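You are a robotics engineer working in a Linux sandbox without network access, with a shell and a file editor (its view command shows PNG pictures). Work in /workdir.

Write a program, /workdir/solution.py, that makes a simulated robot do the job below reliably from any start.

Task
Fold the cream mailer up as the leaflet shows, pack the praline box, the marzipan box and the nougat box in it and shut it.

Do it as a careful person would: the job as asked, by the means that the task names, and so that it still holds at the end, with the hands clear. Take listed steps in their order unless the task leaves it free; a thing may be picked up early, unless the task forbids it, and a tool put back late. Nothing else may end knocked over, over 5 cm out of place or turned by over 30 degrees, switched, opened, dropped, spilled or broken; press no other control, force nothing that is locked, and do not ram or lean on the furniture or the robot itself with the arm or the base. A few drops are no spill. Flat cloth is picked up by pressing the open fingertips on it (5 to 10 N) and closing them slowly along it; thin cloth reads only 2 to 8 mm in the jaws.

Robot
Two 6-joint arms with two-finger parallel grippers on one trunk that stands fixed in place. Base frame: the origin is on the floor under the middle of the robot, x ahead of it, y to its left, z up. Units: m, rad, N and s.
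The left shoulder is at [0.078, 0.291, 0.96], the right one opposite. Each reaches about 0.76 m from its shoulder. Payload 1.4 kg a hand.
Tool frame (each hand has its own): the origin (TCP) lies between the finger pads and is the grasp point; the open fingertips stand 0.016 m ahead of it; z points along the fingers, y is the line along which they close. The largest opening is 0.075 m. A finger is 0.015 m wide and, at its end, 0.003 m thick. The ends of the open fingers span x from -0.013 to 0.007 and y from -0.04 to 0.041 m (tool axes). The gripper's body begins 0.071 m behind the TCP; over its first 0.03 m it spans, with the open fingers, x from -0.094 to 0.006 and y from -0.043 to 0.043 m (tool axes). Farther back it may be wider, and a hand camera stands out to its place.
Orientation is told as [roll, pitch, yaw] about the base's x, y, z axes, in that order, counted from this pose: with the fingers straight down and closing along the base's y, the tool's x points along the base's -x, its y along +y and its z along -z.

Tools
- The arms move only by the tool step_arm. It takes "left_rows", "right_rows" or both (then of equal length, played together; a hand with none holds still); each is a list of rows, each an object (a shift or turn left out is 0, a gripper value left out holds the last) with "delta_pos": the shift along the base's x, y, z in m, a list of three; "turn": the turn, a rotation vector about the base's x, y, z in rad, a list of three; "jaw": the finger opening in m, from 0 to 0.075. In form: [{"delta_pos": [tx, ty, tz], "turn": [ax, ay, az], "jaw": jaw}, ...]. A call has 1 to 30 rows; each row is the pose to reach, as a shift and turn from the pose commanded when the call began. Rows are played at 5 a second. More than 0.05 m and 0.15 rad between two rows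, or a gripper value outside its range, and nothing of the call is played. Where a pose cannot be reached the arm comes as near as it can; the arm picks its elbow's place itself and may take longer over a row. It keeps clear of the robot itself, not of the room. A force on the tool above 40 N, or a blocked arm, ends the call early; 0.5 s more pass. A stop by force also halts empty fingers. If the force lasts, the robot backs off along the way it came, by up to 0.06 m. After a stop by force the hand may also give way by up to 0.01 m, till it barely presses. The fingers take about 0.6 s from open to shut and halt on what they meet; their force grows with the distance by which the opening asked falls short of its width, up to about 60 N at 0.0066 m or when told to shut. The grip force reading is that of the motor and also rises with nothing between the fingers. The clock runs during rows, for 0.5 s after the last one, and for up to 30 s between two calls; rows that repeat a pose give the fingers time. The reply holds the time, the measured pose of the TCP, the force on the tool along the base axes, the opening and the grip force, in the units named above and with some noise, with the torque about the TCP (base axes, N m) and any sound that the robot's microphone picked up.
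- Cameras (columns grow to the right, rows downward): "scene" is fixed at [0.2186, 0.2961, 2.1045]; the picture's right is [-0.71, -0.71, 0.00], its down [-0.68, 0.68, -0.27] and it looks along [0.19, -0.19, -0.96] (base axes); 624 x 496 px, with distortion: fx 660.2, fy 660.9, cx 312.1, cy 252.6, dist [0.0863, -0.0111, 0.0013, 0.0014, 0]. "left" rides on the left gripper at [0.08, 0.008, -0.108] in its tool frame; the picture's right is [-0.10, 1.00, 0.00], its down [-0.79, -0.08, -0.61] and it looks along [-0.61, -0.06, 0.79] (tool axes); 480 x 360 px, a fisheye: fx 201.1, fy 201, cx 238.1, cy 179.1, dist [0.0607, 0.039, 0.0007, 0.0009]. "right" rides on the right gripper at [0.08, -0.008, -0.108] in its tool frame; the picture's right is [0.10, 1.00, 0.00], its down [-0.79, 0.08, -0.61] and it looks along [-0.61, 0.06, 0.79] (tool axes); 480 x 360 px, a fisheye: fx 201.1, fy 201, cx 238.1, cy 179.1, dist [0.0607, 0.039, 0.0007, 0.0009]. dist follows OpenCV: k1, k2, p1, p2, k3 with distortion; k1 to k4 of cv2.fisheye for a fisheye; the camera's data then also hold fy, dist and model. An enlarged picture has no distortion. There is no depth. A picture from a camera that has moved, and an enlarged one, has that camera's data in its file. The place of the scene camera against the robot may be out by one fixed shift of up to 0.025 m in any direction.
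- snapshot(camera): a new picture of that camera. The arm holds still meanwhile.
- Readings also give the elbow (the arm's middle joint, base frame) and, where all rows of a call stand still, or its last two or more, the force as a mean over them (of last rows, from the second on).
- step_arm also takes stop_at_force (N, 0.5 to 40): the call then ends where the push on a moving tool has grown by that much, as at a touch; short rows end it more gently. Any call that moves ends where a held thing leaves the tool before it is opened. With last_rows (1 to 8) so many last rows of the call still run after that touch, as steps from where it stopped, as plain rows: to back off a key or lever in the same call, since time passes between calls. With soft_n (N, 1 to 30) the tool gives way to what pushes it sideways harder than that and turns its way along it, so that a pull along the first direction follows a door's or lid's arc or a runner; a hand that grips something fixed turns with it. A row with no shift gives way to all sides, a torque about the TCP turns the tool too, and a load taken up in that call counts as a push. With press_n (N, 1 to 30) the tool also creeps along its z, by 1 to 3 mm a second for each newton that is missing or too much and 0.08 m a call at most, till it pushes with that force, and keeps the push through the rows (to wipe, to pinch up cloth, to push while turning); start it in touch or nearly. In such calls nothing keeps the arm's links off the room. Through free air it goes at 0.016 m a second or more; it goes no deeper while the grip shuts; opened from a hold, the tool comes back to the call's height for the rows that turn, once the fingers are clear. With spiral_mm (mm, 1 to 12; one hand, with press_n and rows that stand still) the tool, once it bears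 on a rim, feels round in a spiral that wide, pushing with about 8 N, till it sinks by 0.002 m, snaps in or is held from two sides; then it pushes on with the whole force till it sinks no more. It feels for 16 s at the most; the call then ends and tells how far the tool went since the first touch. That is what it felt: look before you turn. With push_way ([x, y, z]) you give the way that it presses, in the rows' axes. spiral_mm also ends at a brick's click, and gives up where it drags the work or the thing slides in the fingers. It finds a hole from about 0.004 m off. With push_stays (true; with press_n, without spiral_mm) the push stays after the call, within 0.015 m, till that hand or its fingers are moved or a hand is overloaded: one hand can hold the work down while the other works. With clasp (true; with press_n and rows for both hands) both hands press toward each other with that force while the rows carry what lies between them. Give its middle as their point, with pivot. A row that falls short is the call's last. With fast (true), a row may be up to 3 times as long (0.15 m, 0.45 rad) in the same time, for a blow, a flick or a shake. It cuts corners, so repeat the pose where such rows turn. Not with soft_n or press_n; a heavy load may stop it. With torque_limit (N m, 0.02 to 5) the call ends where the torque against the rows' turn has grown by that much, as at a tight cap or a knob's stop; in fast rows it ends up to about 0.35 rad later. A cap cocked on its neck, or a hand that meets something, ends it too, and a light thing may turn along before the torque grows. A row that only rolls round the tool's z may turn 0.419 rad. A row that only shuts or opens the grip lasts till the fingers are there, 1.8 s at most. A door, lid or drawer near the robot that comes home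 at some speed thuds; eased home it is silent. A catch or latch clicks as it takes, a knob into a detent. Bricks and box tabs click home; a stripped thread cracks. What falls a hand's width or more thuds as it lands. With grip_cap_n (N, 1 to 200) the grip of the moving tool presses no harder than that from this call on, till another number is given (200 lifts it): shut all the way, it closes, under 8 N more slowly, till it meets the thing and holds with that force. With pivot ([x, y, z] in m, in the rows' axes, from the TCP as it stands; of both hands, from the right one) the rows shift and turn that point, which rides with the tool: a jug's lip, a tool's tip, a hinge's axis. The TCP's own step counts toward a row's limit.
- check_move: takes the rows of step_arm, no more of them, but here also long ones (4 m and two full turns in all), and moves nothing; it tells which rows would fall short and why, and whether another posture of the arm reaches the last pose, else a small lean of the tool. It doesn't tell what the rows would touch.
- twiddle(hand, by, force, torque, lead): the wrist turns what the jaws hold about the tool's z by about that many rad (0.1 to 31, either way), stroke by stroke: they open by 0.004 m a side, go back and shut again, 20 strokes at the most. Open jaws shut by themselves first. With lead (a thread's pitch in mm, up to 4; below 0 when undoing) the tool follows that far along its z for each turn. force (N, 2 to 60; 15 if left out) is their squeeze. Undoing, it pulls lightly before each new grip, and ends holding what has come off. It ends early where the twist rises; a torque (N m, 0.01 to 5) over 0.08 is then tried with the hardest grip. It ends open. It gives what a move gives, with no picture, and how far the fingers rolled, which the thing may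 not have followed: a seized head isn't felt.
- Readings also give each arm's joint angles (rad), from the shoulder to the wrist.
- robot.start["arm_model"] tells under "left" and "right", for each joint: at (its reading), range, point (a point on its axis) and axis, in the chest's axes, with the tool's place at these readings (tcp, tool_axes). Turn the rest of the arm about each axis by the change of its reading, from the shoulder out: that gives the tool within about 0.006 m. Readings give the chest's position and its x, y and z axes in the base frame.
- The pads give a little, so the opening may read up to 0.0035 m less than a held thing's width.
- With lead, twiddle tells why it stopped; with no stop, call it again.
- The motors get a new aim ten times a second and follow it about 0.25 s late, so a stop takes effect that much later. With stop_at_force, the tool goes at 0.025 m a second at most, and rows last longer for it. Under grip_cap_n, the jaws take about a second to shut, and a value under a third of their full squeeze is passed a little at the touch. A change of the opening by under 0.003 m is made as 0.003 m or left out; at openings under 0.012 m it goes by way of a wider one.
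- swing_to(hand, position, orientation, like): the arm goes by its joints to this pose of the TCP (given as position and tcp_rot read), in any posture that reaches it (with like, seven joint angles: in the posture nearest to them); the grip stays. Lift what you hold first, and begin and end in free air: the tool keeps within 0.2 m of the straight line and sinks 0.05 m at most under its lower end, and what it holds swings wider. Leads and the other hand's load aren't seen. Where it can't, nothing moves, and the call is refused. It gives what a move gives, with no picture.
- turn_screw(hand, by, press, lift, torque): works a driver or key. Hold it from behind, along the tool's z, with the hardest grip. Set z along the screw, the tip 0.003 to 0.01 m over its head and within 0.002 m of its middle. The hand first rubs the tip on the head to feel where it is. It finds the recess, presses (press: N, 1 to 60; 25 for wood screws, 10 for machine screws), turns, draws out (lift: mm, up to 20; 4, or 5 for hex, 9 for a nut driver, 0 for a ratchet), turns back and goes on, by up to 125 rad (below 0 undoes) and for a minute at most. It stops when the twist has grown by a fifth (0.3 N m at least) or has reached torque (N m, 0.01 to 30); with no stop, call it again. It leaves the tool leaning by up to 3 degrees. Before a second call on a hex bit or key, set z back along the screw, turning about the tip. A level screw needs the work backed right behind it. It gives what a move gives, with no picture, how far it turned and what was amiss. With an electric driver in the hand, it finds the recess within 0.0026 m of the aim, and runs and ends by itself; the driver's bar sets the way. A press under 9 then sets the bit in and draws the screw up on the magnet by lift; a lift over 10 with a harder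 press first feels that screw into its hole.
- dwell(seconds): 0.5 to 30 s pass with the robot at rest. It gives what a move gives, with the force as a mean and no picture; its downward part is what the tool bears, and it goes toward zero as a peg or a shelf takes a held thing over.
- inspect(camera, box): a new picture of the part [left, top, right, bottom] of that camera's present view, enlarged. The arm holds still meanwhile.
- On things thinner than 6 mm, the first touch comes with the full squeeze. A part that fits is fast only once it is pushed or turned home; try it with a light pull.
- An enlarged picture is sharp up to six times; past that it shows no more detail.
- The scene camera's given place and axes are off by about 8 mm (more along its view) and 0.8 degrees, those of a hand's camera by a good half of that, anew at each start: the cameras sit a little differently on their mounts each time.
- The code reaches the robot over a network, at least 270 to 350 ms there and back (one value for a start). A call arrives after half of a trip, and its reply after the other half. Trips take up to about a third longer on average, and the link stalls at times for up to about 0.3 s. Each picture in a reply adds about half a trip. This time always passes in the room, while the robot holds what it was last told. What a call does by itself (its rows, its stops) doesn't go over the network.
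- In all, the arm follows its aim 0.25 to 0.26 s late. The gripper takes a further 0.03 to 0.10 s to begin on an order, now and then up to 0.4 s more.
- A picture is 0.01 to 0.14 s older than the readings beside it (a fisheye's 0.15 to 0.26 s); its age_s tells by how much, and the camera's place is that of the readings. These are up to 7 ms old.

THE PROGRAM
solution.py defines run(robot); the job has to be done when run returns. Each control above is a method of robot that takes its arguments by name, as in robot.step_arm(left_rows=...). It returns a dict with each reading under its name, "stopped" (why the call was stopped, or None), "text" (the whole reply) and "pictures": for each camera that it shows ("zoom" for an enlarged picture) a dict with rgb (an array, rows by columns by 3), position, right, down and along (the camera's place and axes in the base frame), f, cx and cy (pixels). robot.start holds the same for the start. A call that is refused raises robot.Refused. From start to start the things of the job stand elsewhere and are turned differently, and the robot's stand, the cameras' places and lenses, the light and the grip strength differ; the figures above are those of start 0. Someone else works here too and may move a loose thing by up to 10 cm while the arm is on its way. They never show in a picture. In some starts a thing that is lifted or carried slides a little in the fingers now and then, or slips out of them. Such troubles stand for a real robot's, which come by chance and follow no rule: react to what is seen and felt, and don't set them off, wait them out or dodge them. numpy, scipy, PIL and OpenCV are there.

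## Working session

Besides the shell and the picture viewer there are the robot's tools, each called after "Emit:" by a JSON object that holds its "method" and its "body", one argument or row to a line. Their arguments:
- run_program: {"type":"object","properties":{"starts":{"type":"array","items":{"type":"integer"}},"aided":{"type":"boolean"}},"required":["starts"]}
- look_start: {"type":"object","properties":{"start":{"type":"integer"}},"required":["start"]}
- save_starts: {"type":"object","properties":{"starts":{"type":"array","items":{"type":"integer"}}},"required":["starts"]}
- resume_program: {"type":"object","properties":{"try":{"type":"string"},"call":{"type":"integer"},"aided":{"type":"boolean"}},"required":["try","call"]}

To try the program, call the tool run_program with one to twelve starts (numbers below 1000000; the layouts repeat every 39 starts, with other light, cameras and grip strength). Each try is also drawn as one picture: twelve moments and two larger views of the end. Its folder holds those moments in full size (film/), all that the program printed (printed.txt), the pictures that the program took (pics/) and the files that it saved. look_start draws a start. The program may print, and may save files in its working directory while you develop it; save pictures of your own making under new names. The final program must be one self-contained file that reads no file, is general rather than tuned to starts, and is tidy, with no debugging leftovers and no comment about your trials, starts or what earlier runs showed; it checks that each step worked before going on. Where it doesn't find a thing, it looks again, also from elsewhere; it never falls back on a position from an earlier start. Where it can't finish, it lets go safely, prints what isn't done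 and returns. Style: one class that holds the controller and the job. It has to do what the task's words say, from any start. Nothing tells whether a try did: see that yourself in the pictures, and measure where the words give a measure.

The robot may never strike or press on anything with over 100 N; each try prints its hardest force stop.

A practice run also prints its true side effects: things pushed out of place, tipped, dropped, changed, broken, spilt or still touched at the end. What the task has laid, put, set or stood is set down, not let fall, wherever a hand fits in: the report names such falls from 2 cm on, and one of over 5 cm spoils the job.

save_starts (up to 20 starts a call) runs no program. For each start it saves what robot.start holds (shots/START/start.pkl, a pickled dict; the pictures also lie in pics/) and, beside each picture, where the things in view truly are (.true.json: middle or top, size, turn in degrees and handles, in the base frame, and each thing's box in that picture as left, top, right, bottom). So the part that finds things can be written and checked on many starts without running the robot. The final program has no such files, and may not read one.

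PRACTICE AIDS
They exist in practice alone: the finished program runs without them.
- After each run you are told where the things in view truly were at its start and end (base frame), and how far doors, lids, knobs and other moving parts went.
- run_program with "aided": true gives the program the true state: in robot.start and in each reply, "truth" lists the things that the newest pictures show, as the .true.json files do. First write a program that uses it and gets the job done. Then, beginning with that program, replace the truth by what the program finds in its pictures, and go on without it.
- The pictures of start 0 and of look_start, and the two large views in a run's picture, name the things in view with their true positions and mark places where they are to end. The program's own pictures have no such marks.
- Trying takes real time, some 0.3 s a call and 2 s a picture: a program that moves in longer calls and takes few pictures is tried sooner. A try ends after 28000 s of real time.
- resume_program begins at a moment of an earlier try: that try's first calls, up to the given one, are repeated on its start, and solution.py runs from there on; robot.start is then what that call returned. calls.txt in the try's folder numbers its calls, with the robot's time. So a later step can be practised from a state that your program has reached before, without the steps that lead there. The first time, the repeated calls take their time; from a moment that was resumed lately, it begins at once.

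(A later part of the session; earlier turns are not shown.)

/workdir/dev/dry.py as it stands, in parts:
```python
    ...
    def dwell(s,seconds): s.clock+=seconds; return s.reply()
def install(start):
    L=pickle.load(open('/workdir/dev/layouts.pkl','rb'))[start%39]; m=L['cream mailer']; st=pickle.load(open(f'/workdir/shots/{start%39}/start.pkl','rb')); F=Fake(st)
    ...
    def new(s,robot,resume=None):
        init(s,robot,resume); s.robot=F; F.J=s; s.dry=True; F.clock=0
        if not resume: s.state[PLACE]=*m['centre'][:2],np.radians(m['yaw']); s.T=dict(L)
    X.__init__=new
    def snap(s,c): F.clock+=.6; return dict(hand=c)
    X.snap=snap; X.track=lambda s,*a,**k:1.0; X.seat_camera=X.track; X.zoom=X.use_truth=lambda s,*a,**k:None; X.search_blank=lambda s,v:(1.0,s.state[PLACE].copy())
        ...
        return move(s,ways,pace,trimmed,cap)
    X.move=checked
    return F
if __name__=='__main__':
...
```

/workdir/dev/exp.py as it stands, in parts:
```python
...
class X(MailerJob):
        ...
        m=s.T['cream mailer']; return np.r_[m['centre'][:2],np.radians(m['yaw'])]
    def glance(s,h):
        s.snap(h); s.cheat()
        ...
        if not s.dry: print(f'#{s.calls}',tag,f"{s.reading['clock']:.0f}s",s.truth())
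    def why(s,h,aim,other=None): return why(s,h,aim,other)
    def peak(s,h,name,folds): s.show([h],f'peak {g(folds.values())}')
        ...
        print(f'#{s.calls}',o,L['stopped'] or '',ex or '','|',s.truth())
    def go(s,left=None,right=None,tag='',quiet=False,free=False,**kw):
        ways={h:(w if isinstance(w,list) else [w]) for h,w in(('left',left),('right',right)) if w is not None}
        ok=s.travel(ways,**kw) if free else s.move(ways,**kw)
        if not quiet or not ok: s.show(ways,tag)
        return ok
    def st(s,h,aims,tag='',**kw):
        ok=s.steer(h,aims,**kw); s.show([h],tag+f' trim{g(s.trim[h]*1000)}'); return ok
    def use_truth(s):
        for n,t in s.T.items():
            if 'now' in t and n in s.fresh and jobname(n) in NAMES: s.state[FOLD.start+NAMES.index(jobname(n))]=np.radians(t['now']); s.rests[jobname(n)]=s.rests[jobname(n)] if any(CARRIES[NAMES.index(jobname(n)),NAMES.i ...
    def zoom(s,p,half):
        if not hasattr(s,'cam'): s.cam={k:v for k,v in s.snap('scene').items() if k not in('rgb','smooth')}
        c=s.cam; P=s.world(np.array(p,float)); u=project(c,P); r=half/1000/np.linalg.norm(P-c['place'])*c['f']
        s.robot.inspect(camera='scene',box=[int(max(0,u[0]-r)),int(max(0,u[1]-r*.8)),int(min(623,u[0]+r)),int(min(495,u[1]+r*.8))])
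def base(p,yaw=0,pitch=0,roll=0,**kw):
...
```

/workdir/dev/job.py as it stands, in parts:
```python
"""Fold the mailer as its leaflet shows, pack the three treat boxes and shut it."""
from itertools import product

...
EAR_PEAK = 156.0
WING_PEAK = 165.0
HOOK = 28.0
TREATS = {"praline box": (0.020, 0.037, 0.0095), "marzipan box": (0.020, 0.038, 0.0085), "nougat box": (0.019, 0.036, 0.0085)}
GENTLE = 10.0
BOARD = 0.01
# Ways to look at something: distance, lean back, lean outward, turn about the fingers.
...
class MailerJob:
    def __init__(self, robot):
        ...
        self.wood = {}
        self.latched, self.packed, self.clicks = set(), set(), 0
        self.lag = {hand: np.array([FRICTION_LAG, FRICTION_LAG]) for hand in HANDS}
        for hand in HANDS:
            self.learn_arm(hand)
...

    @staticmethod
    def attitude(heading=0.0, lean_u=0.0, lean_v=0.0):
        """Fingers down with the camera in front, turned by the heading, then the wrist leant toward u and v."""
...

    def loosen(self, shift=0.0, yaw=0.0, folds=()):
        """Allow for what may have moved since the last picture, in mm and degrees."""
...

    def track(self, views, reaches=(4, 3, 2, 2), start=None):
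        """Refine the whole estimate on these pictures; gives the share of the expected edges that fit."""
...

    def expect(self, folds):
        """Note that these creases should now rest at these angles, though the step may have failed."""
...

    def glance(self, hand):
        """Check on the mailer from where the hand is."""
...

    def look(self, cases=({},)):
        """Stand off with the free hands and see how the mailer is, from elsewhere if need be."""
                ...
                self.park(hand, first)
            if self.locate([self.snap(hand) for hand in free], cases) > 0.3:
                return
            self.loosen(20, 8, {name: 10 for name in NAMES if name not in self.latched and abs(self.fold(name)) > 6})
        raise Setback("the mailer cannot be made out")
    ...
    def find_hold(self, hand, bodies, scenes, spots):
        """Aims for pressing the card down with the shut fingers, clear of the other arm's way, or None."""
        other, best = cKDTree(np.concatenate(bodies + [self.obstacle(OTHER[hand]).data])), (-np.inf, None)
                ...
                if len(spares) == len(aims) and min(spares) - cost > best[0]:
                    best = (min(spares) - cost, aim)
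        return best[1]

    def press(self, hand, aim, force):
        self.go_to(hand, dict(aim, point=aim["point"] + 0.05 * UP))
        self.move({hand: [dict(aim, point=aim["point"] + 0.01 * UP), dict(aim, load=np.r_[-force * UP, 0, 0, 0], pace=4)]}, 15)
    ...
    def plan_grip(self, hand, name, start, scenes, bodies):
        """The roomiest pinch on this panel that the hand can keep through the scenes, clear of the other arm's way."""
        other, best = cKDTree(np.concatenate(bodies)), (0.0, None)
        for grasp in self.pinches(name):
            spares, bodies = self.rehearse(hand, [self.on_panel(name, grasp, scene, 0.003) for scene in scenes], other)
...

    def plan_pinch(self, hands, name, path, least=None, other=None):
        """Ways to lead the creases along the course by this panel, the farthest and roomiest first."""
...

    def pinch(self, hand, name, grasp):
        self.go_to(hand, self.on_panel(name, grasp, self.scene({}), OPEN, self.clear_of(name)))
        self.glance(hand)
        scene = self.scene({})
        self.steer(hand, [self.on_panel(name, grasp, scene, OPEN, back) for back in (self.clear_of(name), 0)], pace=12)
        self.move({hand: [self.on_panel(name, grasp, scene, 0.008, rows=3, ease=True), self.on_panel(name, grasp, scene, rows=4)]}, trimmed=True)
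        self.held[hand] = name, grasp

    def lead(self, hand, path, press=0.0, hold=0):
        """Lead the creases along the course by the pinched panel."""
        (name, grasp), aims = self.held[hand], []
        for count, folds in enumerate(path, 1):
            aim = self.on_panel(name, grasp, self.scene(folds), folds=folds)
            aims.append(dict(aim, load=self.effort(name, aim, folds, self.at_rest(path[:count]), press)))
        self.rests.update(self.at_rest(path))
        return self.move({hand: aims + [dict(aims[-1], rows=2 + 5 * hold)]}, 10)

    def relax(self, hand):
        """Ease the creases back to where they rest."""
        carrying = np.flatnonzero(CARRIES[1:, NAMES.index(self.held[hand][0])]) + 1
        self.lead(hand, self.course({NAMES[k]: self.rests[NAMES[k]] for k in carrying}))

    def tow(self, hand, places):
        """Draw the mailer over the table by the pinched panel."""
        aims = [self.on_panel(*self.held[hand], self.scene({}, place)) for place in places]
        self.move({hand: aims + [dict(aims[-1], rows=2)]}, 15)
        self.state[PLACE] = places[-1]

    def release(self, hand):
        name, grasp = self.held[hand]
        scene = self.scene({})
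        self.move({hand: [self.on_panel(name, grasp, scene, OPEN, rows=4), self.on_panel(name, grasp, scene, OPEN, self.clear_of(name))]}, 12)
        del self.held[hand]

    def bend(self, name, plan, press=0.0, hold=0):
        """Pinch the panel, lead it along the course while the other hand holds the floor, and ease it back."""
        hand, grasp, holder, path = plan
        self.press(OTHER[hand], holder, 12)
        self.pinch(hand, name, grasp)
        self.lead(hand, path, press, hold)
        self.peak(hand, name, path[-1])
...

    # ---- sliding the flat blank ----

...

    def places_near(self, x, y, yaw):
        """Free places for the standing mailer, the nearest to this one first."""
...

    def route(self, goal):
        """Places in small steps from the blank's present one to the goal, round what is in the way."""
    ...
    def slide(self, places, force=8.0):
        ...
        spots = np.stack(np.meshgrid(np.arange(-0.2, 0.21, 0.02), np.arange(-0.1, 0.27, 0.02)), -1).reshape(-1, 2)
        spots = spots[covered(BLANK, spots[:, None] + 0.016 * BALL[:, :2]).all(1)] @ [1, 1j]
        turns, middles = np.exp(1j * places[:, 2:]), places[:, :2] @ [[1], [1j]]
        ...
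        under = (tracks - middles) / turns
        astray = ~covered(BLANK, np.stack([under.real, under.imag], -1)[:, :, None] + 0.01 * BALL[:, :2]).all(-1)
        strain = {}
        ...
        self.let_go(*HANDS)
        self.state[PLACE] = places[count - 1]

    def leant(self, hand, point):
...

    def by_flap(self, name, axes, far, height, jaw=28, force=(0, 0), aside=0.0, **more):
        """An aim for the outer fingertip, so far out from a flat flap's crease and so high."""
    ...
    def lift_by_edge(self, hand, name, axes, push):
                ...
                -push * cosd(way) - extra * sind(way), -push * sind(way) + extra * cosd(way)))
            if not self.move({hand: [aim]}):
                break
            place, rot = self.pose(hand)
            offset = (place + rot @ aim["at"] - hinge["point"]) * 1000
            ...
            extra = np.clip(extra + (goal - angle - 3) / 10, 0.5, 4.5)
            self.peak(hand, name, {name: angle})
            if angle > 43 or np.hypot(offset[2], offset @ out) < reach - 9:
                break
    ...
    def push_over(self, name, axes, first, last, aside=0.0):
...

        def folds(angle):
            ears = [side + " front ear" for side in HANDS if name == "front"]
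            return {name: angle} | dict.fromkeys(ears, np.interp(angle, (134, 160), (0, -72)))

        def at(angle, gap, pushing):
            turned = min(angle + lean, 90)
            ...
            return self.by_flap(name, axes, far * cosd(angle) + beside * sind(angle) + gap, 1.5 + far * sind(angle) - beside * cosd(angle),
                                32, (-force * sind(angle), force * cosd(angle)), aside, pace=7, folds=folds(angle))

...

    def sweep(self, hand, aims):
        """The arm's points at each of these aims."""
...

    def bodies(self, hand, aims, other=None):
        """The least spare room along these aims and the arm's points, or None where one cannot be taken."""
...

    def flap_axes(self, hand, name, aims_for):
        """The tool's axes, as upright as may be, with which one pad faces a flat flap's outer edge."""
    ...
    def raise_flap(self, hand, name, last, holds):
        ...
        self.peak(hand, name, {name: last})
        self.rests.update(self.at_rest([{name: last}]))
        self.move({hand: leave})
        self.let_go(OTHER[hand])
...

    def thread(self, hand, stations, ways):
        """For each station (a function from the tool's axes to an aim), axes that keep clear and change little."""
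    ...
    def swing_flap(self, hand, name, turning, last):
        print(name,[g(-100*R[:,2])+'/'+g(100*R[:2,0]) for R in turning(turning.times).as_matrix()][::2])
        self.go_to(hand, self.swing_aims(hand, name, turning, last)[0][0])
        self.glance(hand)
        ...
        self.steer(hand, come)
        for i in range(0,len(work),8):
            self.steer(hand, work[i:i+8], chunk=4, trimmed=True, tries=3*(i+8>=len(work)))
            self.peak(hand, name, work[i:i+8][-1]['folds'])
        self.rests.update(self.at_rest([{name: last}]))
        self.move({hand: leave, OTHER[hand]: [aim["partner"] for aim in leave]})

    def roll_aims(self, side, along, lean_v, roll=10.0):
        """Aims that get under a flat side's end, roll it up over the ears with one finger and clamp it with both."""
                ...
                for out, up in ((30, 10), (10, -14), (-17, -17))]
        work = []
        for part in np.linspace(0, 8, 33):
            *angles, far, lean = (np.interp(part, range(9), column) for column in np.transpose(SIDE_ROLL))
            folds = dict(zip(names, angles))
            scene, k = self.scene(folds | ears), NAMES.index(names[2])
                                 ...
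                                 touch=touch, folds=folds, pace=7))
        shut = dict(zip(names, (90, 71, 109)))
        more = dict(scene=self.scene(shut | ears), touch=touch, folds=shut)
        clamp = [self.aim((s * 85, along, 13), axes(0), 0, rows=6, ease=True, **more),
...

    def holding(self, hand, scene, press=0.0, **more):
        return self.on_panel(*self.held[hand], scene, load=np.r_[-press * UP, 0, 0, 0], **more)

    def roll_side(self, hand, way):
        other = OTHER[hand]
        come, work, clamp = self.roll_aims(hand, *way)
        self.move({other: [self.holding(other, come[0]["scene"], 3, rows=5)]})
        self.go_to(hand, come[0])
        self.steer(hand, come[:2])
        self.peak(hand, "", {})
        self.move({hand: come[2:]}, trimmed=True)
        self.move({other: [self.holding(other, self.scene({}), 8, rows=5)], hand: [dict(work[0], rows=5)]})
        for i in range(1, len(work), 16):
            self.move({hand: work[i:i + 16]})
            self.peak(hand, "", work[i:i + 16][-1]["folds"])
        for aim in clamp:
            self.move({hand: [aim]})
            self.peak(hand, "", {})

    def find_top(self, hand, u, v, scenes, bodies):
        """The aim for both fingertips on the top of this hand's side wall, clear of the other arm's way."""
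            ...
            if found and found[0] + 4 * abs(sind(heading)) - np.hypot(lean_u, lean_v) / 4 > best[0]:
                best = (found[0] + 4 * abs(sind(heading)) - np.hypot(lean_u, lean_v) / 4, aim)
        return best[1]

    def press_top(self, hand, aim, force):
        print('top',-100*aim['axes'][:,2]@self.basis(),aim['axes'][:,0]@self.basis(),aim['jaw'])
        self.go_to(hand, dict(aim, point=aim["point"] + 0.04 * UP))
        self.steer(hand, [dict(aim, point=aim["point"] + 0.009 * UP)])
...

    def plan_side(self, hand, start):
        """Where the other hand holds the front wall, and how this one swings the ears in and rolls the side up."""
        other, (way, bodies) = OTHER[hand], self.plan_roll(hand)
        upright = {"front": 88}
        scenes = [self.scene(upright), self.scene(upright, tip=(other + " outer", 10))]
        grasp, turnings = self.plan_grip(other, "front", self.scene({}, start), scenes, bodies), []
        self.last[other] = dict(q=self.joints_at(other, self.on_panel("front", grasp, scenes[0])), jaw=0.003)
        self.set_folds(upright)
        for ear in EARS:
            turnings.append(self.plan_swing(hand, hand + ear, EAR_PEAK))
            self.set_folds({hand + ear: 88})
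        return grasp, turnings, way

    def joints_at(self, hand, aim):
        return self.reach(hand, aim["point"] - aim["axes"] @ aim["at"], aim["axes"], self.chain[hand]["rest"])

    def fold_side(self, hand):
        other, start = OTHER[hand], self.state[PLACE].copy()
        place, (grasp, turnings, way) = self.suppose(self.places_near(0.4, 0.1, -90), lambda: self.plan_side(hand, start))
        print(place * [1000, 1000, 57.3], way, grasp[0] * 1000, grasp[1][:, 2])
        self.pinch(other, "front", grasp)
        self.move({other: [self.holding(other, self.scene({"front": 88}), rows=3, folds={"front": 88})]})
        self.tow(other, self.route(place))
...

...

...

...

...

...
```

```bash
cd /workdir; python3 - <<'E'
s=open('dev/job.py').read()
def cut(a,b,new):
    global s
    i=s.index(a); j=s.index(b,i+1) if b else len(s); s=s[:i]+new+s[j:]
def rep(a,b,n=1):
    global s
    assert s.count(a)>=1,a
    if n==1: assert s.count(a)==1,(a,s.count(a))
    s=s.replace(a,b)
cut('    def expect(self','    def glance(self','''    def locate(self, views):
        """Find the mailer's place and creases in these pictures, whether or not the last step came off. Gives the fit."""
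        expected, found = (self.state.copy(), self.cov.copy()), []
        free = np.array([name not in self.latched for name in NAMES]) & ~self.led()
        change = (self.state[FOLD] - self.seen) * free
        doubt = np.maximum(np.abs(change) / 2.5, np.radians(np.where(free, 5, 2.5)) * (np.abs(self.state[FOLD]) > 0.1))
        doubt = np.sqrt(np.maximum(doubt ** 2 - np.diag(self.cov)[FOLD], 0)) * [name not in self.latched for name in NAMES]
        chained = np.abs(change[PARENTS]).max() > 0.45
        for shift, yaw, share in ((6, 3, 1.0), (36, 10, 0.8)):
            for undone in (0, 0.5, 1) if chained else (0,):
                self.state, self.cov = expected[0].copy(), expected[1].copy()
                self.state[FOLD] -= undone * change
                self.loosen(shift, yaw, np.degrees(doubt))
                fit = self.track(views, start=self.search(views))
                found.append((share * self.support(views, self.state)[0] - 8 * (undone > 0), fit, self.state, self.cov))
            _, fit, self.state, self.cov = max(found, key=lambda result: result[0])
            if fit > 0.55:
                break
        if fit < 0.3:
            self.state, self.cov = expected
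            return fit
        self.seen = self.state[FOLD].copy()
        self.rests.update({name: self.fold(name) for name, led in zip(NAMES, self.led()) if not led})
        rots, shifts = self.scene({})
        for hand, (name, _) in self.held.items():
            (place, axes), k = self.true_pose(hand, self.last[hand]["q"]), NAMES.index(name)
            self.held[hand] = name, ((place + axes @ TIP - shifts[k]) @ rots[k], rots[k].T @ axes)
        return fit

    def led(self):
        """Which creases lie between the floor and a pinched panel."""
        return CARRIES[:, [NAMES.index(name) for name, _ in self.held.values()]].any(1)

''')
rep('def look(self, cases=({},)):','def look(self):')
rep('for hand in free], cases) > 0.3:','for hand in free]) > 0.3:')
rep('self.loosen(20, 8, {name: 10 for name in NAMES if name not in self.latched and abs(self.fold(name)) > 6})',
    'self.loosen(20, 8, [10 * (name not in self.latched and abs(self.fold(name)) > 6) for name in NAMES])')
cut('    def loosen(self','    def track(self','''    def loosen(self, shift, yaw, folds=np.zeros(len(NAMES))):
        """Allow for what may have moved since the last picture, in mm and degrees."""
        self.cov += np.diag(np.r_[np.zeros(PLACE.start), shift / 1000, shift / 1000, np.radians(np.r_[yaw, folds])] ** 2)

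''')
rep("set(), set(), 0\n","set(), set(), 0\n        self.seen = np.zeros(len(NAMES))\n")
rep('''        other, best = cKDTree(np.concatenate(bodies)), (0.0, None)
        for grasp in self.pinches(name):''','''        other, best = cKDTree(np.concatenate(bodies + [np.zeros((1, 3))])), (0.0, None)
        for grasp in self.pinches(name):''')
cut('    def plan_pinch(self','    @staticmethod\n    def clear_of','')
cut('    def pinch(self','    # ---- sliding the flat','''    def pinch(self, hand, name, grasp):
        self.go_to(hand, self.on_panel(name, grasp, self.scene({}), OPEN, self.clear_of(name)))
        self.glance(hand)
        scene = self.scene({})
        self.steer(hand, [self.on_panel(name, grasp, scene, OPEN, back) for back in (self.clear_of(name), 0)], pace=12)
        self.held[hand] = name, grasp
        self.move({hand: [self.on_panel(name, grasp, scene, 0.008, rows=3, ease=True), self.on_panel(name, grasp, scene, rows=5)]}, trimmed=True)
        self.check_pinch(hand)

    def gripping(self, hand):
        return self.reading[hand + "_width"] > 0.001

    def check_pinch(self, hand):
        if not self.gripping(hand):
            raise Setback(f"the {hand} hand does not have the {self.held[hand][0]}")

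    def holding(self, hand, scene, press=0.0, **more):
        return self.on_panel(*self.held[hand], scene, load=np.r_[-press * UP, 0, 0, 0], **more)

    def lead(self, hand, path, press=0.0, stay=0):
        """Lead the creases along the course by the pinched panel, and stay at its end for so many seconds."""
        (name, grasp), aims = self.held[hand], []
        for count, folds in enumerate(path, 1):
            aim = self.on_panel(name, grasp, self.scene(folds), folds=folds)
            aims.append(dict(aim, load=self.effort(name, aim, folds, self.at_rest(path[:count]), press)))
        self.move({hand: aims + [dict(aims[-1], rows=2 + 5 * stay)]}, 10)
        self.rests.update(self.at_rest(path))
        self.check_pinch(hand)

    def relax(self, hand):
        """Ease the creases back to where they rest."""
        self.lead(hand, self.course({name: self.rests[name] for name, led in zip(NAMES, self.led()) if led}))

    def tow(self, hand, goal):
        """Draw the mailer over the table by the pinched panel."""
        places = self.route(goal)
        aims = [self.on_panel(*self.held[hand], self.scene({}, place)) for place in places]
        self.move({hand: aims + [dict(aims[-1], rows=2)]}, 15)
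        self.state[PLACE] = places[-1]
        self.check_pinch(hand)

    def release(self, hand):
        (name, grasp), scene = self.held.pop(hand), self.scene({})
        self.move({hand: [self.on_panel(name, grasp, scene, OPEN, rows=4), self.on_panel(name, grasp, scene, OPEN, self.clear_of(name))]}, 12)

''')
rep('# ---- sliding the flat blank ----','# ---- moving the mailer ----')
cut('    def places_near(','    def route(','''    def places_near(self, x, y, yaw, inset=0.06):
        """Free places for the standing mailer, so far in from the table's edge; the nearest to this one first."""
        steps = np.array(list(product((0, -0.025, 0.025, -0.05), (0, 0.04, -0.04, 0.08, 0.12, 0.16, 0.2), (0, -10, 10, -20))))
        steps = steps[np.argsort(np.linalg.norm(steps / (0.025, 0.05, 9), axis=1), kind="stable")]
        places = (steps + (x, y, yaw)) * (1, 1, np.pi / 180)
        return places[(self.leeway(places) > 15) & (places[:, 0] > self.table_edge + inset)][:14]

    def flat_places(self):
        """Free places at which the right hand reaches the wing and can lead it over; the best first."""
        wanted = np.clip(self.table_edge + 0.07, 0.335, 0.365)
        places = np.array([(x, y, np.radians(-107 - (x - 0.325) * 200)) for x in np.arange(0.315, 0.38, 0.01) for y in np.arange(0.16, 0.33, 0.02)])
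        cost = np.hypot(2 * (places[:, 0] - wanted), places[:, 1] - 0.2) + 0.01 * np.maximum(25 - self.leeway(places), 0)
        return places[np.argsort(cost)[:8]]

    def arrange(self, plan, places):
        """Make the plan, after bringing the mailer to the first of the places that allows it if it cannot be made here."""
        for _ in range(10):
            try:
                return self.suppose([self.state[PLACE].copy()], plan)[1]
            except Setback:
                self.bring(self.suppose(places(), plan)[0])
                self.look()
        raise Setback("the mailer does not come to where the hands can work on it")

    def bring(self, goal):
        """Take the mailer toward this place: by a wall or wing if one can be pinched, else by pressing on it."""
        scenes = [self.scene({}, place) for place in self.route(goal)[::-4]]
        ways = list(product(["front"] * (self.fold("front") > 50) + [side + " wing" for side in HANDS if self.fold("back") > 20], HANDS))
        for name, hand in ways:
            try:
                grasp = self.plan_grip(hand, name, self.scene({}), scenes, [])
            except Setback:
                continue
            self.pinch(hand, name, grasp)
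            self.tow(hand, goal)
            return self.release(hand)
        self.slide(self.route(goal))

''')
rep('''        spots = spots[covered(BLANK, spots[:, None] + 0.016 * BALL[:, :2]).all(1)] @ [1, 1j]''',
'''        raised = CARRIES[np.abs(self.state[FOLD]) > 0.15].any(0)
        flat = BLANK * (GAPS[raised].min(0, initial=255) > 60)
        spots = spots[covered(flat, spots[:, None] + 0.016 * BALL[:, :2]).all(1)] @ [1, 1j]''')
rep("astray = ~covered(BLANK,","astray = ~covered(flat,")
rep("        self.state[PLACE] = places[count - 1]\n","        self.loosen(500 * self.apart(places[0], places[count - 1]) ** 0.5 / 12, 5)\n        self.state[PLACE] = places[count - 1]\n")
rep("    def by_flap(self","    # ---- the back and front walls ----\n\n    def by_flap(self")
rep('''            if not self.move({hand: [aim]}):
                break
''','''            self.move({hand: [aim]})
''')
rep("            self.peak(hand, name, {name: angle})\n            if angle > 43","            self.peak(hand, name, {name: angle})\n            if angle > 43")
rep('''        def folds(angle):
            ears = [side + " front ear" for side in HANDS if name == "front"]
            return {name: angle} | dict.fromkeys(ears, np.interp(angle, (134, 160), (0, -72)))

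''','')
rep("folds=folds(angle))","folds={name: angle})")
cut('    def sweep(self','    def bodies(self','')
cut('    def flap_axes(self','    def thread(self','''    def wing_axes(self, aims_for):
        """The right tool's axes, as upright as may be, with which one pad faces the flat wing's outer edge."""
        best = (-np.inf, None, None)
        for lean_u, lean_v, heading in product((10, 14, 18), (-14, -20, -26, -32, -38, -6), (0, 10, -10)):
            cost = (lean_u - 10) / 1.5 + abs(lean_v + 14) / 6 + abs(heading) / 3
            if 12 - cost > best[0]:
                axes = self.attitude(heading, lean_u, lean_v)
                found = self.bodies("right", aims_for(axes))
                if found and found[0] - cost > best[0]:
                    best = (found[0] - cost, axes, found[1])
        if best[1] is None:
            raise Setback("the right hand cannot get at the wing")
        return best[1:]

    def plan_wing(self):
        name = "right wing"
        lift, first = self.wing_axes(lambda axes: [self.by_flap(name, axes, outer_edge(name)[1] + 9, 2), self.by_flap(name, axes, 36, 42)])
        push, second = self.wing_axes(lambda axes: sum(self.push_over(name, axes, 20, WING_UP), [])[::2])
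        hold = self.find_hold("left", first + second, [self.scene({name: 0}), self.scene({name: WING_UP})], [(-50, 181), (-35, 181), (-65, 181)])
        self.set_folds({name: 50})
        self.plan_back()
        return lift, push, hold

    def raise_wing(self):
        """Lift the right wing by its edge and push it up, so that there is something to take the blank by."""
        name, (lift, push, hold) = "right wing", self.arrange(self.plan_wing, self.flat_places)
        print('wing',-100*lift[:,2],-100*push[:,2],'hold',self.local(hold['point']),np.degrees(np.arccos(-hold['axes'][2,2])))
        self.press("left", hold, 18)
        for force in (8, 9, 7, 10, None):
            self.go_to("right", self.by_flap(name, lift, outer_edge(name)[1] + 7, 25))
            self.glance("right")
            if self.fold(name) > 13:
                break
            if force is None:
                raise Setback("the wing slips off the fingertip")
            self.lift_by_edge("right", name, lift, force)
        come, work, leave = self.push_over(name, push, self.fold(name), WING_UP)
        self.steer("right", come)
        self.move({"right": work + [dict(work[-1], rows=3)]}, trimmed=True)
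        self.peak("right", name, {name: WING_UP})
        self.move({"right": leave})
        self.let_go("left")

    def plan_back(self):
        """The pinch on the right wing that leads the back wall farthest over, its course, and the left hand's hold."""
        name, ears = "right wing", [side + " back ear" for side in HANDS]
        stops = [{"back": back, "lid": lid, name: wing} | dict.fromkeys(ears, min(ear, self.fold(ears[0]), 0))
                 for back, lid, wing, ear in BACK_COURSE if back > self.fold("back") + 15]
        path = self.course(*stops, step=7)
        scenes, found = [self.scene(folds) for folds in path], []
        for grasp in self.pinches(name):
            aims = [self.on_panel(name, grasp, scenes[0], OPEN, back) for back in (0, 0.022, 0.045)]
            spares, bodies = self.rehearse("right", aims + [self.on_panel(name, grasp, scene, 0.003) for scene in scenes])
            if len(spares) > 3 and path[len(spares) - 4]["back"] > 152:
                found.append((len(spares) - 3, min(spares[:-1]) + np.mean(spares), grasp, bodies))
        if not found:
            raise Setback("the right hand cannot lead the back wall over")
        count, _, grasp, bodies = max(found, key=lambda way: way[:2])
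        return grasp, path[:count], self.find_hold("left", bodies, scenes[:count:3] + [scenes[count - 1]], FLOOR_SPOTS)

    def raise_back(self):
        """Lead the back wall far over by the wing, with the lid kept up, so that it springs back to upright."""
        grasp, path, hold = self.arrange(self.plan_back, self.flat_places)
        print('back', path[-1]['back'], grasp[0] * 1000, grasp[1][:, 2], self.local(hold['point']))
        self.press("left", hold, 12)
        self.pinch("right", "right wing", grasp)
        self.lead("right", path, 5, 2)
        self.peak("right", "", path[-1])
        self.relax("right")
        self.set_folds({side + " back ear": self.rests[side + " back ear"] for side in HANDS})
        self.let_go("left")
        self.park("left")
        if self.fold("front") < 20:
            return self.crease_front()
        self.release("right")

    def plan_crease(self, grasp):
        """Aims that swing the floor up by the wing about the front wall's crease, and the left hand's hold on that wall."""
        angles = np.linspace(0, 75, 11)
        aims = [self.on_panel("right wing", grasp, self.scene({"front": a}, tip=("front", a)), 0.003) for a in angles]
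        bodies = self.rehearse("right", aims)[1]
        if len(bodies) < 10:
            raise Setback("the floor cannot be swung up")
        aims = aims[:len(bodies)]
        spots = [(u, v) for u in (-40, -65, -15) for v in (-72, -82)]
        return aims, angles[len(aims) - 1], self.find_hold("left", bodies, [aim["scene"] for aim in aims[::3] + aims[-1:]], spots)

    def crease_front(self):
        """Hold the front wall down and swing the floor up by the wing, so that the wall stays a little raised."""
        def plan():
            tipped = [self.scene({"front": a}, tip=("front", a)) for a in (0, 35, 68)]
            grasp = self.held["right"][1] if self.held else self.plan_grip("right", "right wing", start, tipped, [])
            self.last["right"] = dict(q=self.joints_at("right", self.on_panel("right wing", grasp, tipped[0])), jaw=0.003)
            self.plan_crease(grasp)
            self.set_folds({"front": 31})
            self.plan_push()
            return grasp

        start = self.scene({})
        place, grasp = self.suppose(self.places_near(0.42, 0.2, -92, 0.095), plan)
        if not self.held:
            self.pinch("right", "right wing", grasp)
        self.tow("right", place)
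        self.look()
        aims, peak, hold = self.plan_crease(self.held["right"][1])
        print('crease', place * [1000, 1000, 57.3], peak, self.local(hold['point']),-100*hold['axes'][:,2]@self.basis())
        self.press("left", hold, 16)
        aims = [dict(aim, jaw=0.0, load=np.r_[aim["scene"][0][0][:, 2] * 3 * i / 10, 0, 0, 0]) for i, aim in enumerate(aims)]
        self.move({"right": aims + [dict(aims[-1], rows=10)]}, 12)
        self.peak("right", "front", {"front": peak})
        self.set_folds(self.at_rest([{"front": peak}]))
        self.move({"right": [dict(aim, load=np.zeros(6)) for aim in aims[:3:-1]]}, 15)
        self.move({"right": [dict(aims[0], load=np.zeros(6))],
                   "left": [dict(point=hold["point"] + step) for step in ((0, 0, 0.005), (-0.02, 0, 0.07))]}, 15)
        self.release("right")

    def plan_push(self):
        """How the right hand pushes the front wall over, and where the left holds the floor meanwhile."""
        found = []
        for heading, lean_u, lean_v in product((90, -90, 75, -75, 105, -105), (20, 28, 36), (-14, -24)):
            axes = self.attitude(heading, lean_u, lean_v)
            aims = sum(self.push_over("front", axes, self.fold("front"), FRONT_PEAK, 24)[:2], [])[::2]
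            clear = self.bodies("right", aims)
            if clear:
                found.append((clear[0] - abs(abs(heading) - 90) / 6 - abs(lean_u - 28) / 10, axes, aims, clear[1]))
        for _, axes, aims, bodies in sorted(found, key=lambda way: -way[0])[:4]:
            try:
                return axes, self.find_hold("left", bodies, [aims[0]["scene"], aims[-1]["scene"]], [(-u, v) for u in (20, 32, 45) for v in (12, 24)])
            except Setback:
                continue
        raise Setback("the hands find no way to push the front wall over")

    def push_front(self):
        """Push the front wall over, so that it stays high enough to be pinched."""
        axes, hold = self.arrange(self.plan_push, lambda: self.places_near(0.42, 0.2, -92))
        print('front',-100*axes[:,2],axes[:,0],'hold',self.local(hold['point']),-100*hold['axes'][:,2]@self.basis())
        self.press("left", hold, 20)
        self.go_to("right", self.push_over("front", axes, self.fold("front"), FRONT_PEAK, 24)[0][0])
        self.glance("right")
        come, work, leave = self.push_over("front", axes, self.fold("front"), FRONT_PEAK, 24)
        self.steer("right", come)
        held = [dict(hold, load=np.r_[-20 * UP - aim["load"][:3], 0, 0, 0]) for aim in work + leave]
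        self.move({"right": work + [dict(work[-1], rows=12)], "left": held[:len(work)]}, trimmed=True)
        self.peak("right", "front", work[-1]["folds"])
        self.move({"right": leave, "left": held[len(work):]})
        self.let_go("left")

    # ---- the ears and the sides ----

''')
rep('''                    best = (min(spares) - cost, aim)
        return best[1]
''','''                    best = (min(spares) - cost, aim)
        if best[1] is None:
            raise Setback(f"the {hand} hand finds no spot to hold the mailer down")
        return best[1]
''')
rep("clear of the other arm's way, or None.","clear of the other arm's way.")
rep("        self.rests.update(self.at_rest([{name: last}]))\n        self.move({hand: leave, OTHER","        self.move({hand: leave, OTHER")
rep('''        for i in range(0,len(work),8):
            self.steer(hand, work[i:i+8], chunk=4, trimmed=True, tries=3*(i+8>=len(work)))
            self.peak(hand, name, work[i:i+8][-1]['folds'])
''','''        self.steer(hand, work, chunk=4, trimmed=True)
        self.peak(hand, name, work[-1]['folds'])
''')
rep('''        print(name,[g(-100*R[:,2])+'/'+g(100*R[:2,0]) for R in turning(turning.times).as_matrix()][::2])\n''','')
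rep('''        self.move({hand: leave, OTHER[hand]: [aim["partner"] for aim in leave]})
''','''        self.move({hand: leave, OTHER[hand]: [aim["partner"] for aim in leave]})
        self.check_pinch(OTHER[hand])
''')
rep('''            *angles, far, lean = (np.interp(part, range(9), column) for column in np.transpose(SIDE_ROLL))
''','''            angles = np.maximum([np.interp(part, range(9), column) for column in stations.T[:3]], np.minimum(first, stations[-1, :3]))
            far, lean = (np.interp(angles.sum(), stations[:, :3].sum(1), column) for column in stations.T[3:])
''')
rep("        work = []\n        for part in np.linspace(0, 8, 33):","        work, stations, first = [], np.array(SIDE_ROLL), np.array([self.fold(name) for name in names])\n        for part in np.linspace(0, 8, 33):")
rep('''        shut = dict(zip(names, (90, 71, 109)))
''','''        if first.sum() > 45:
            away = -unit(work[0]["load"][:3])
            come = [dict(work[0], point=work[0]["point"] + gap * away - back * work[0]["axes"][:, 2], load=np.zeros(6))
                    for gap, back in ((0.018, 0.04), (0.018, 0), (0.004, 0))]
        shut = dict(zip(names, (90, 71, 109)))
''')
cut('    def holding(self, hand, scene, press=0.0, **more):\n        return self.on_panel(*self.held[hand], scene, load=np.r_[-press * UP, 0, 0, 0], **more)\n\n    def roll_side','    def find_top(','''    def roll_side(self, hand, way):
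        other = OTHER[hand]
        come, work, clamp = self.roll_aims(hand, *way)
        self.move({other: [self.holding(other, come[0]["scene"], 3, rows=5)]})
        self.go_to(hand, come[0])
        self.steer(hand, come[:2])
        self.move({hand: come[2:]}, trimmed=True)
        self.move({other: [self.holding(other, self.scene({}), 8, rows=5)], hand: [dict(work[0], rows=5)]})
        self.check_pinch(other)
        self.move({hand: work[1:]})
        self.peak(hand, "", work[-1]["folds"])
        self.move({hand: clamp})

''')
rep('''                best = (found[0] + 4 * abs(sind(heading)) - np.hypot(lean_u, lean_v) / 4, aim)
''','''                best = (found[0] + 4 * abs(sind(heading)) - np.hypot(lean_u, lean_v) / 4, aim)
        if best[1] is None:
            raise Setback(f"the {hand} hand cannot press on its side wall")
''')
rep("        print('top',-100*aim['axes'][:,2]@self.basis(),aim['axes'][:,0]@self.basis(),aim['jaw'])\n","")
cut('    def plan_side(self','    def shut_aims(','''    def plan_side(self, hand, start):
        """Where the other hand holds the front wall, and how this one swings the ears in and rolls the side up."""
        other, turnings = OTHER[hand], {}
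        self.set_folds({"front": 88})
        way, bodies = self.plan_roll(hand)
        scenes = [self.scene({}), self.scene({}, tip=(other + " outer", 10))]
        grasp = self.plan_grip(other, "front", start, scenes, bodies)
        self.last[other] = dict(q=self.joints_at(other, self.on_panel("front", grasp, scenes[0])), jaw=0.003)
        for ear in self.loose_ears(hand):
            turnings[ear] = self.plan_swing(hand, ear, EAR_PEAK)
            self.set_folds({ear: 88})
        return grasp, turnings, way

    def loose_ears(self, side):
        return [side + ear for ear in EARS if self.fold(side + ear) < 66 and self.fold(side + " outer") < 25]

    def joints_at(self, hand, aim):
        return self.reach(hand, aim["point"] - aim["axes"] @ aim["at"], aim["axes"], self.chain[hand]["rest"])

    def fold_side(self, hand):
        """With the front wall held upright, turn one side's ears in, roll its wall over them and press the tabs home."""
        other, start, names = OTHER[hand], self.scene({}), [hand + part for part in SIDE]
        place, (grasp, turnings, way) = self.suppose(self.places_near(0.395, 0.1, -90), lambda: self.plan_side(hand, start))
        print('side', place * [1000, 1000, 57.3], way, grasp[0] * 1000, grasp[1][:, 2])
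        self.pinch(other, "front", grasp)
        self.lead(other, self.course({"front": 88}), 2)
        self.tow(other, place)
        self.move({other: [self.holding(other, self.scene({}), 8, rows=3)]})
        self.look()
        for ear, turning in turnings.items():
            self.swing_flap(hand, ear, turning, EAR_PEAK)
        self.look()
        if self.loose_ears(hand):
            raise Setback(f"the {self.loose_ears(hand)[0]} does not stay in")
        self.clicks = 0
        self.roll_side(hand, way)
        for along in (-8, 18, -24):
            self.press_top(hand, self.find_top(hand, 81, along, [self.scene({})], []), 19)
            self.let_go(hand)
            self.set_folds(dict.fromkeys(names, 90))
            self.look()
            shut = self.fold(names[0]) > 78 and sum(map(self.fold, names)) > 250
            if self.clicks > 1 or not shut:
                break
        if shut:
            home = dict.fromkeys(names + [hand + ear for ear in EARS], 90) | {"front": 89, "back": 89}
            self.latch(home if other + " outer" in self.latched else {name: home[name] for name in home if hand in name})
        self.release(other)

    def latch(self, folds):
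        """Note creases that cannot move any more."""
        self.set_folds(folds)
        self.rests.update(folds)
        self.latched.update(folds)
        for k in FOLD.start + np.array([NAMES.index(name) for name in folds]):
            self.cov[k] = self.cov[:, k] = 0
            self.cov[k, k] = 1e-5

    # ---- the lid ----

    def loose_flaps(self, hand):
        """Those of the lid's flaps that are this hand's to fold and that would not yet go into the box."""
        return [name for name in ["tuck"] * (hand == "left") + [hand + " wing"] if self.fold(name) < FLAPS[name][0]]

    def plan_flaps(self, hand):
        """The panel by which the other hand keeps the lid, its pinch and the lid's angle, and how this hand swings its flaps."""
        other, start, flaps = OTHER[hand], self.scene({}), self.loose_flaps(hand)
        panels = ["lid"] * (self.fold(other + " wing") < 25) + [name for name in ("tuck", other + " wing") if self.fold(name) > 55 and name not in flaps]

        def plan(held, lid):
            self.set_folds({"lid": lid})
            scenes = [(name, self.scene({name: angle})) for name in flaps for angle in (0, 90, FLAPS[name][1])]
            away = [self.touching(name, self.push_spot(hand, name), self.attitude(0, SIGN[hand] * 50, -20), scene) for name, scene in scenes]
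            grasp = self.plan_grip(other, held, start, [scene for _, scene in scenes], [aim["point"] + (HAND - TIP) @ aim["axes"].T for aim in away])
            self.last[other] = dict(q=self.joints_at(other, self.on_panel(held, grasp, self.scene({}))), jaw=0.003)
            turnings = {}
            for name in flaps:
                turnings[name] = self.plan_swing(hand, name, FLAPS[name][1])
                self.set_folds({name: 88})
            return held, grasp, lid, turnings

        for held, lid in product(panels, (-18, -8, 4) if "tuck" in flaps else (min(self.fold("lid"), 0), -20)):
            try:
                return self.suppose([self.state[PLACE].copy()], lambda: plan(held, lid))[1]
            except Setback:
                continue
        raise Setback(f"the {hand} hand cannot fold the lid's flaps")

    def fold_flaps(self, hand):
        other, (held, grasp, lid, turnings) = OTHER[hand], self.arrange(lambda: self.plan_flaps(hand), self.box_places)
        print('flaps', held, lid, grasp[0] * 1000, grasp[1][:, 2])
        self.pinch(other, held, grasp)
        self.lead(other, self.course({"lid": lid}), 4)
        for name, turning in turnings.items():
            self.swing_flap(hand, name, turning, FLAPS[name][1])
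        self.park(hand)
        self.relax(other)
        self.release(other)

    def box_places(self):
        return self.places_near(0.38, 0.09, -90)

''')
cut('        for _, hand, way, bodies, scenes in sorted(found, key=lambda way: -way[0]):','    # ---- packing','''        for _, hand, way, bodies, scenes in sorted(found, key=lambda way: -way[0]):
            try:
                return hand, way, self.find_top(OTHER[hand], 88, 0, scenes, bodies)
            except Setback:
                continue
        raise Setback("the hands find no way to shut the lid")

    def shut(self):
        """Draw the lid forward, squeeze its tuck in behind the front wall and press it down."""
        hand, way, hold = self.arrange(self.plan_shut, self.box_places)
        print('shut', hand, way)
        tuck = self.fold("tuck")
        self.press_top(OTHER[hand], hold, 9)
        self.go_to(hand, self.shut_aims(*way)[0][0])
        self.glance(hand)
        come, draw, squeeze, lower, press = self.shut_aims(*way)
        self.steer(hand, come)
        self.steer(hand, draw, trimmed=True, within=3)
        self.peak(hand, "", draw[-1]["folds"])
        self.move({hand: squeeze + [dict(squeeze[-1], rows=4)]}, trimmed=True, cap=12)
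        self.peak(hand, "", squeeze[-1]["folds"])
        self.let_go(OTHER[hand])
        self.steer(hand, lower, 4, trimmed=True, tries=1, within=4, cap=12)
        self.peak(hand, "", lower[-1]["folds"])
        self.move({hand: press + [dict(press[-1], load=np.r_[-12 * UP, 0, 0, 0], rows=8)]}, trimmed=True)
        self.peak(hand, "", {})
        self.let_go(hand)
        self.set_folds({"tuck": tuck})

''')
rep("12.5 + width","11.5 + width")
rep("for back in (0.07, 0.03, 0)]","for back in (0.085, 0.03, 0)]")
cut('    def plan_pick(self',None,'''    def plan_pick(self, name):
        """The right hand's grip for a treat box, as square to it as the arm's reach allows."""
        ways = sorted(product((0, 180), (0, 12, -12, 24, -24, 36, -36), (27, 20, 34, 41), (0, 8, -8, 16, -16, 24, -24), (0, 12)),
                      key=lambda way: abs(way[1]) / 8 + abs(way[2] - 27) / 7 + abs(way[3]) / 5 + way[4] / 6)
        for flip, twist, pitch, roll, shift in ways:
            way = (flip + twist, pitch, roll, shift)
            if (pitch < 40 or shift) and self.bodies("right", self.pick_aims(name, way)[::-1]):
                return way
        raise Setback(f"the hand cannot take the {name}")

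    def plan_place(self, name, way):
        leans = {lean: self.bodies("right", self.place_aims(name, way, lean)[1]) for lean in range(-18, 19, 3)}
        leans = {lean: min(found[0], 5) - abs(lean) / 4 for lean, found in leans.items() if found}
        if not leans:
            raise Setback(f"the hand cannot set the {name} down in the mailer")
        return max(leans, key=leans.get)

    def pack(self, name):
        """Take a treat box by its long sides, set it down in the mailer and see that it lies there."""
        self.arrange(lambda: self.plan_place(name, self.plan_pick(name)), self.box_places)
        self.park("left")
        self.find_treat(name)
        if not self.inside(name):
            way, before = self.plan_pick(name), self.blocks[name]
            lean = self.plan_place(name, way)
            print(name, way, lean)
            self.go_to("right", self.pick_aims(name, way)[0])
            if not self.spot_treat(self.snap("right"), name) or self.apart(*(np.r_[box[0][:2], 2 * box[1]] for box in (before, self.blocks[name]))) > 0.04:
                raise Setback(f"the {name} is not where it was")
            self.carry(name, way, lean)
            self.find_treat(name)
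        if self.inside(name):
            self.packed.add(name)
            del self.blocks[name]

    def inside(self, name):
        return (np.abs(self.local(self.blocks[name][0])[:2]) < (70, 35)).all()

    def carry(self, name, way, lean):
        over, near, on = self.pick_aims(name, way)
        self.steer("right", [near, on], 1, within=1.5)
        self.carried, (centre, yaw, half) = name, self.blocks[name]
        self.move({"right": [dict(on, jaw=0.0, rows=9)]}, trimmed=True)
        self.peak("right", "", {})
        try:
            del self.blocks[name]
            self.move({"right": [dict(near, jaw=0.0), dict(over, jaw=0.0)]}, 12)
            self.check_grip(name)
            self.go_to("right", dict(self.place_aims(name, way, lean)[0][0], jaw=0.0))
            self.check_grip(name)
            self.glance("right")
            way_in, way_out = self.place_aims(name, way, lean)
            self.steer("right", [dict(aim, jaw=0.0) for aim in way_in[:3]], 1, within=1.5)
            self.move({"right": [dict(way_in[3], jaw=0.0)]}, 8, True)
            self.peak("right", "", {})
            self.check_grip(name)
            self.carried, centre, yaw = None, np.r_[way_in[3]["point"][:2], TABLE + 2 * HALF_CARD + half[2]], self.state[PLACE][2]
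            self.move({"right": [dict(way_out[0], rows=4)] + way_out[1:]}, 10, True)
        finally:
            if self.carried and self.gripping("right"):
                self.go_to("right", dict(over, jaw=0.0))
                self.steer("right", [dict(near, jaw=0.0), dict(on, jaw=0.0)], 1, tries=0)
                self.move({"right": [dict(on, rows=5), near, over]}, 10, True)
            elif self.carried:
                centre = np.r_[centre[:2], TABLE + half[2]]
            self.carried, self.blocks[name] = None, (centre, yaw, half)

    def check_grip(self, name):
        if abs(self.reading["right_width"] - 2 * TREATS[name][0]) > 0.012:
            raise Setback(f"the {name} is not in the hand")

    # ---- the job ----

    def next_step(self):
        """What is to be done next, by how the mailer was seen to be: its name, its method and what that is given."""
        sides = [side for side in HANDS[::-1] if side + " outer" not in self.latched]
        if len(sides) == 2 and self.fold("back") < 75:
            if self.fold("back") < 20 and self.fold("right wing") < 36:
                return "raising the wing", self.raise_wing
            return "raising the back wall", self.raise_back
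        if len(sides) == 2 and self.fold("front") < 50:
            return ("creasing the front wall", self.crease_front) if self.fold("front") < 18 else ("raising the front wall", self.push_front)
        for side in sides:
            return f"folding the {side} side", self.fold_side, side
        for name in TREATS:
            if name not in self.packed:
                return f"packing the {name}", self.pack, name
        if self.fold("lid") > 83:
            return None
        for hand in HANDS:
            if self.loose_flaps(hand):
                return f"folding the {self.loose_flaps(hand)[0]}", self.fold_flaps, hand
        return "shutting the lid", self.shut

    def let_go_of_all(self):
        """Draw both hands back along their fingers and up; one that pinches the card opens first."""
        for hand in sorted(HANDS, key=lambda hand: hand in self.held):
            place, axes = self.true_pose(hand, self.last[hand]["q"])
            tip, jaw = place + axes @ TIP, OPEN if hand in self.held else max(self.last[hand]["jaw"], self.reading[hand + "_width"] + 0.01 * self.gripping(hand))
            self.held.pop(hand, None)
            for step in [np.zeros(3), -0.045 * axes[:, 2], 0.06 * UP - 0.045 * axes[:, 2]] * bool(tip[2] < TABLE + 0.17):
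                try:
                    self.move({hand: [dict(point=tip + step, axes=axes, jaw=min(jaw, 0.075), rows=4)]}, 12)
                except Setback:
                    continue

    def work(self):
        """Take step after step, each checked by a look at what has come of it. Gives what is left undone, if anything."""
        tries = Counter()
        while step := self.next_step():
            doing, method, *given = step
            tries[doing] += 1
            if tries[doing] > MOST_TRIES:
                return doing
            self.note(doing)
            try:
                method(*given)
            except Setback as setback:
                print(f"Setback in {doing}: {setback}.")
                self.let_go_of_all()
            self.look()
        return None
''')
rep("def place_aims(self, name, u, pitch, shift, lean):","def place_aims(self, name, way, lean):")
rep("        width, axes, scene = 2000 * TREATS[name][0], self.attitude(0, lean, -pitch), self.scene({})\n","        width, axes, scene = 2000 * TREATS[name][0], self.attitude(0, lean, -way[1]), self.scene({})\n")
rep("np.array([u, 4.0 + shift,","np.array([SLOT[name], 4.0 + way[3],")
rep("from itertools import product","from collections import Counter\nfrom itertools import product")
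rep("WING_PEAK = 165.0\n",'''WING_UP = 92.0
FRONT_PEAK = 114.0
# Leading the back wall over: its angle, and those of the lid, the wing and the ears that the table bends.
BACK_COURSE = ((35, 0, 25, 0), (70, 0, 5, 0), (100, 0, 0, 0), (134, -34, -8, 0), (162, -62, -15, -75))
# The lid's flaps: the least angle at which each goes into the box, and how far it is swung over.
FLAPS = {"tuck": (68, 164), "left wing": (83, 165), "right wing": (83, 165)}
MOST_TRIES = 6
''')
rep("GENTLE = 10.0\n",'SLOT = {"praline box": -46, "marzipan box": 46, "nougat box": 0}\nGENTLE = 10.0\n')
open('dev/job.py','w').write(s)

e=open('dev/exp.py').read()
i=e.index("    def glance(s,h):"); j=e.index("    def why(s,h")
e=e[:i]+'''    quiet=False
    def note(s,doing):
        s.tag=doing; print(f"== #{s.calls} {s.reading['clock']:.0f}s {doing}")
        if doing.startswith(s.until): raise SystemExit
    until=()
    def locate(s,views):
        t=time.process_time(); fit=super().locate(views)
        if s.T and not s.dry:
            m=s.T['cream mailer']; d=s.state[PLACE]-s.true_place(); d[2]=wrapped(d[2])
            o=[f"{short(n)}{t_['now']:.0f}{s.fold(jobname(n))-t_['now']:+.0f}"+('' if n in s.fresh else '?') for n,t_ in s.T.items() if 'now' in t_ and jobname(n) not in s.latched and max(abs(t_['now']),abs(s.fold(jobname(n))))>4]
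            print(f"#{s.calls} {''.join(v['hand'][0] for v in views)} fit{fit*100:.0f} {g(s.true_place()*[1000,1000,57.3])} e{g(d*[1000,1000,57.3])}"+(f" tilt{m['tilt']}" if m['tilt'] else ''),*o)
        elif not s.dry: print(f"#{s.calls} fit{fit*100:.0f} {g(s.state[PLACE]*[1000,1000,57.3])}",*[f'{short(n)}{s.fold(n):.0f}' for n in NAMES if n not in s.latched and abs(s.fold(n))>4])
        return fit
'''+e[j:]
open('dev/exp.py','w').write(e)

d=open('dev/dry.py').read()
d=d.replace('''        if not resume: s.state[PLACE]=*m['centre'][:2],np.radians(m['yaw']); s.T=dict(L)''','''        if not resume:
            s.state[PLACE]=*m['centre'][:2],np.radians(m['yaw']); s.T=dict(L); true_blocks(s,L); s.table_edge=EDGES[start%39]/1000
            s.blocks['leaflet']=(np.array([LEAF.get(start%39,EDGES[start%39]+450)/1000+.1,m['centre'][1]-.03,.72]),0.,np.array([.1,.2,.3]))''')
d=d.replace("def install(start):","EDGES=[300,216,256,170,192,162,288,310,276,162,240,308,284,162,240,208,288,162,292,284,232,208,162,280,296,228,162,162,162,228,308,292,240,162,310,208,200,248,260]\nLEAF={}\ndef install(start,check=True):")
d=d.replace("    X.move=checked\n","""    if check: X.move=checked
    def locate(s,views):
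        s.rests.update({n:s.fold(n) for n,l in zip(NAMES,s.led()) if not l}); return 1.0
    X.locate=locate; X.spot_treat=lambda s,v,n:n in s.blocks; X.gripping=lambda s,h:h in s.held or bool(s.carried); X.check_grip=lambda s,n:None; X.survey=lambda s:s.look()
    roll=X.roll_side
    def rolled(s,*a): roll(s,*a); s.clicks=2
    X.roll_side=rolled
""")
open('dev/dry.py','w').write(d)
E
cat > dev/dryall.py <<'E'
import sys; sys.path.insert(0,'/workdir/dev')
from dry import *
start=int(sys.argv[1]); F=install(start,len(sys.argv)>2); os.makedirs('/tmp/dry',exist_ok=True); os.chdir('/tmp/dry')
job.MOST_TRIES=1
J=X(F); t0=time.time()
def note(s,d): print(f"== {d} sim {F.clock:.0f} cpu {time.time()-t0:.0f} at {g(s.state[PLACE]*[1000,1000,57.3])}",flush=True)
X.note=note
J.survey(); print('LEFT:',J.work(),f'sim {F.clock:.0f} cpu {time.time()-t0:.0f}')
E
timeout 550 python3 dev/dryall.py 12 check
```

```text
== raising the wing sim 12 cpu 1 at 421,167,-84Traceback (most recent call last):
  File "/workdir/dev/job.py", line 1334, in arrange
    return self.suppose([self.state[PLACE].copy()], plan)[1]
           ~~~~~~~~~~~~^^^^^^^^^^^^^^^^^^^^^^^^^^^^^^^^^^
  File "/workdir/dev/job.py", line 1314, in suppose
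    raise Setback("the hands find no place where they can work on the mailer")
job.Setback: the hands find no place where they can work on the mailer

During handling of the above exception, another exception occurred:

Traceback (most recent call last):
  File "/workdir/dev/dryall.py", line 8, in <module>
    J.survey(); print('LEFT:',J.work(),f'sim {F.clock:.0f} cpu {time.time()-t0:.0f}')
                              ~~~~~~^^
  File "/workdir/dev/job.py", line 2066, in work
    method(*given)
    ~~~~~~^^^^^^^^
  File "/workdir/dev/job.py", line 1498, in raise_wing
    name, (lift, push, hold) = "right wing", self.arrange(self.plan_wing, self.flat_places)
                                             ~~~~~~~~~~~~^^^^^^^^^^^^^^^^^^^^^^^^^^^^^^^^^^
  File "/workdir/dev/job.py", line 1336, in arrange
    self.bring(self.suppose(places(), plan)[0])
    ~~~~~~~~~~^^^^^^^^^^^^^^^^^^^^^^^^^^^^^^^^^
  File "/workdir/dev/job.py", line 1343, in bring
    ways = list(product(["front"] * (self.fold("front") > 50) + [side + " wing" for side in HANDS if self.fold("back") > 20], HANDS))
                        ~~~~~~~~~~^~~~~~~~~~~~~~~~~~~~~~~~~~~
TypeError: can't multiply sequence by non-int of type 'numpy.bool'
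```

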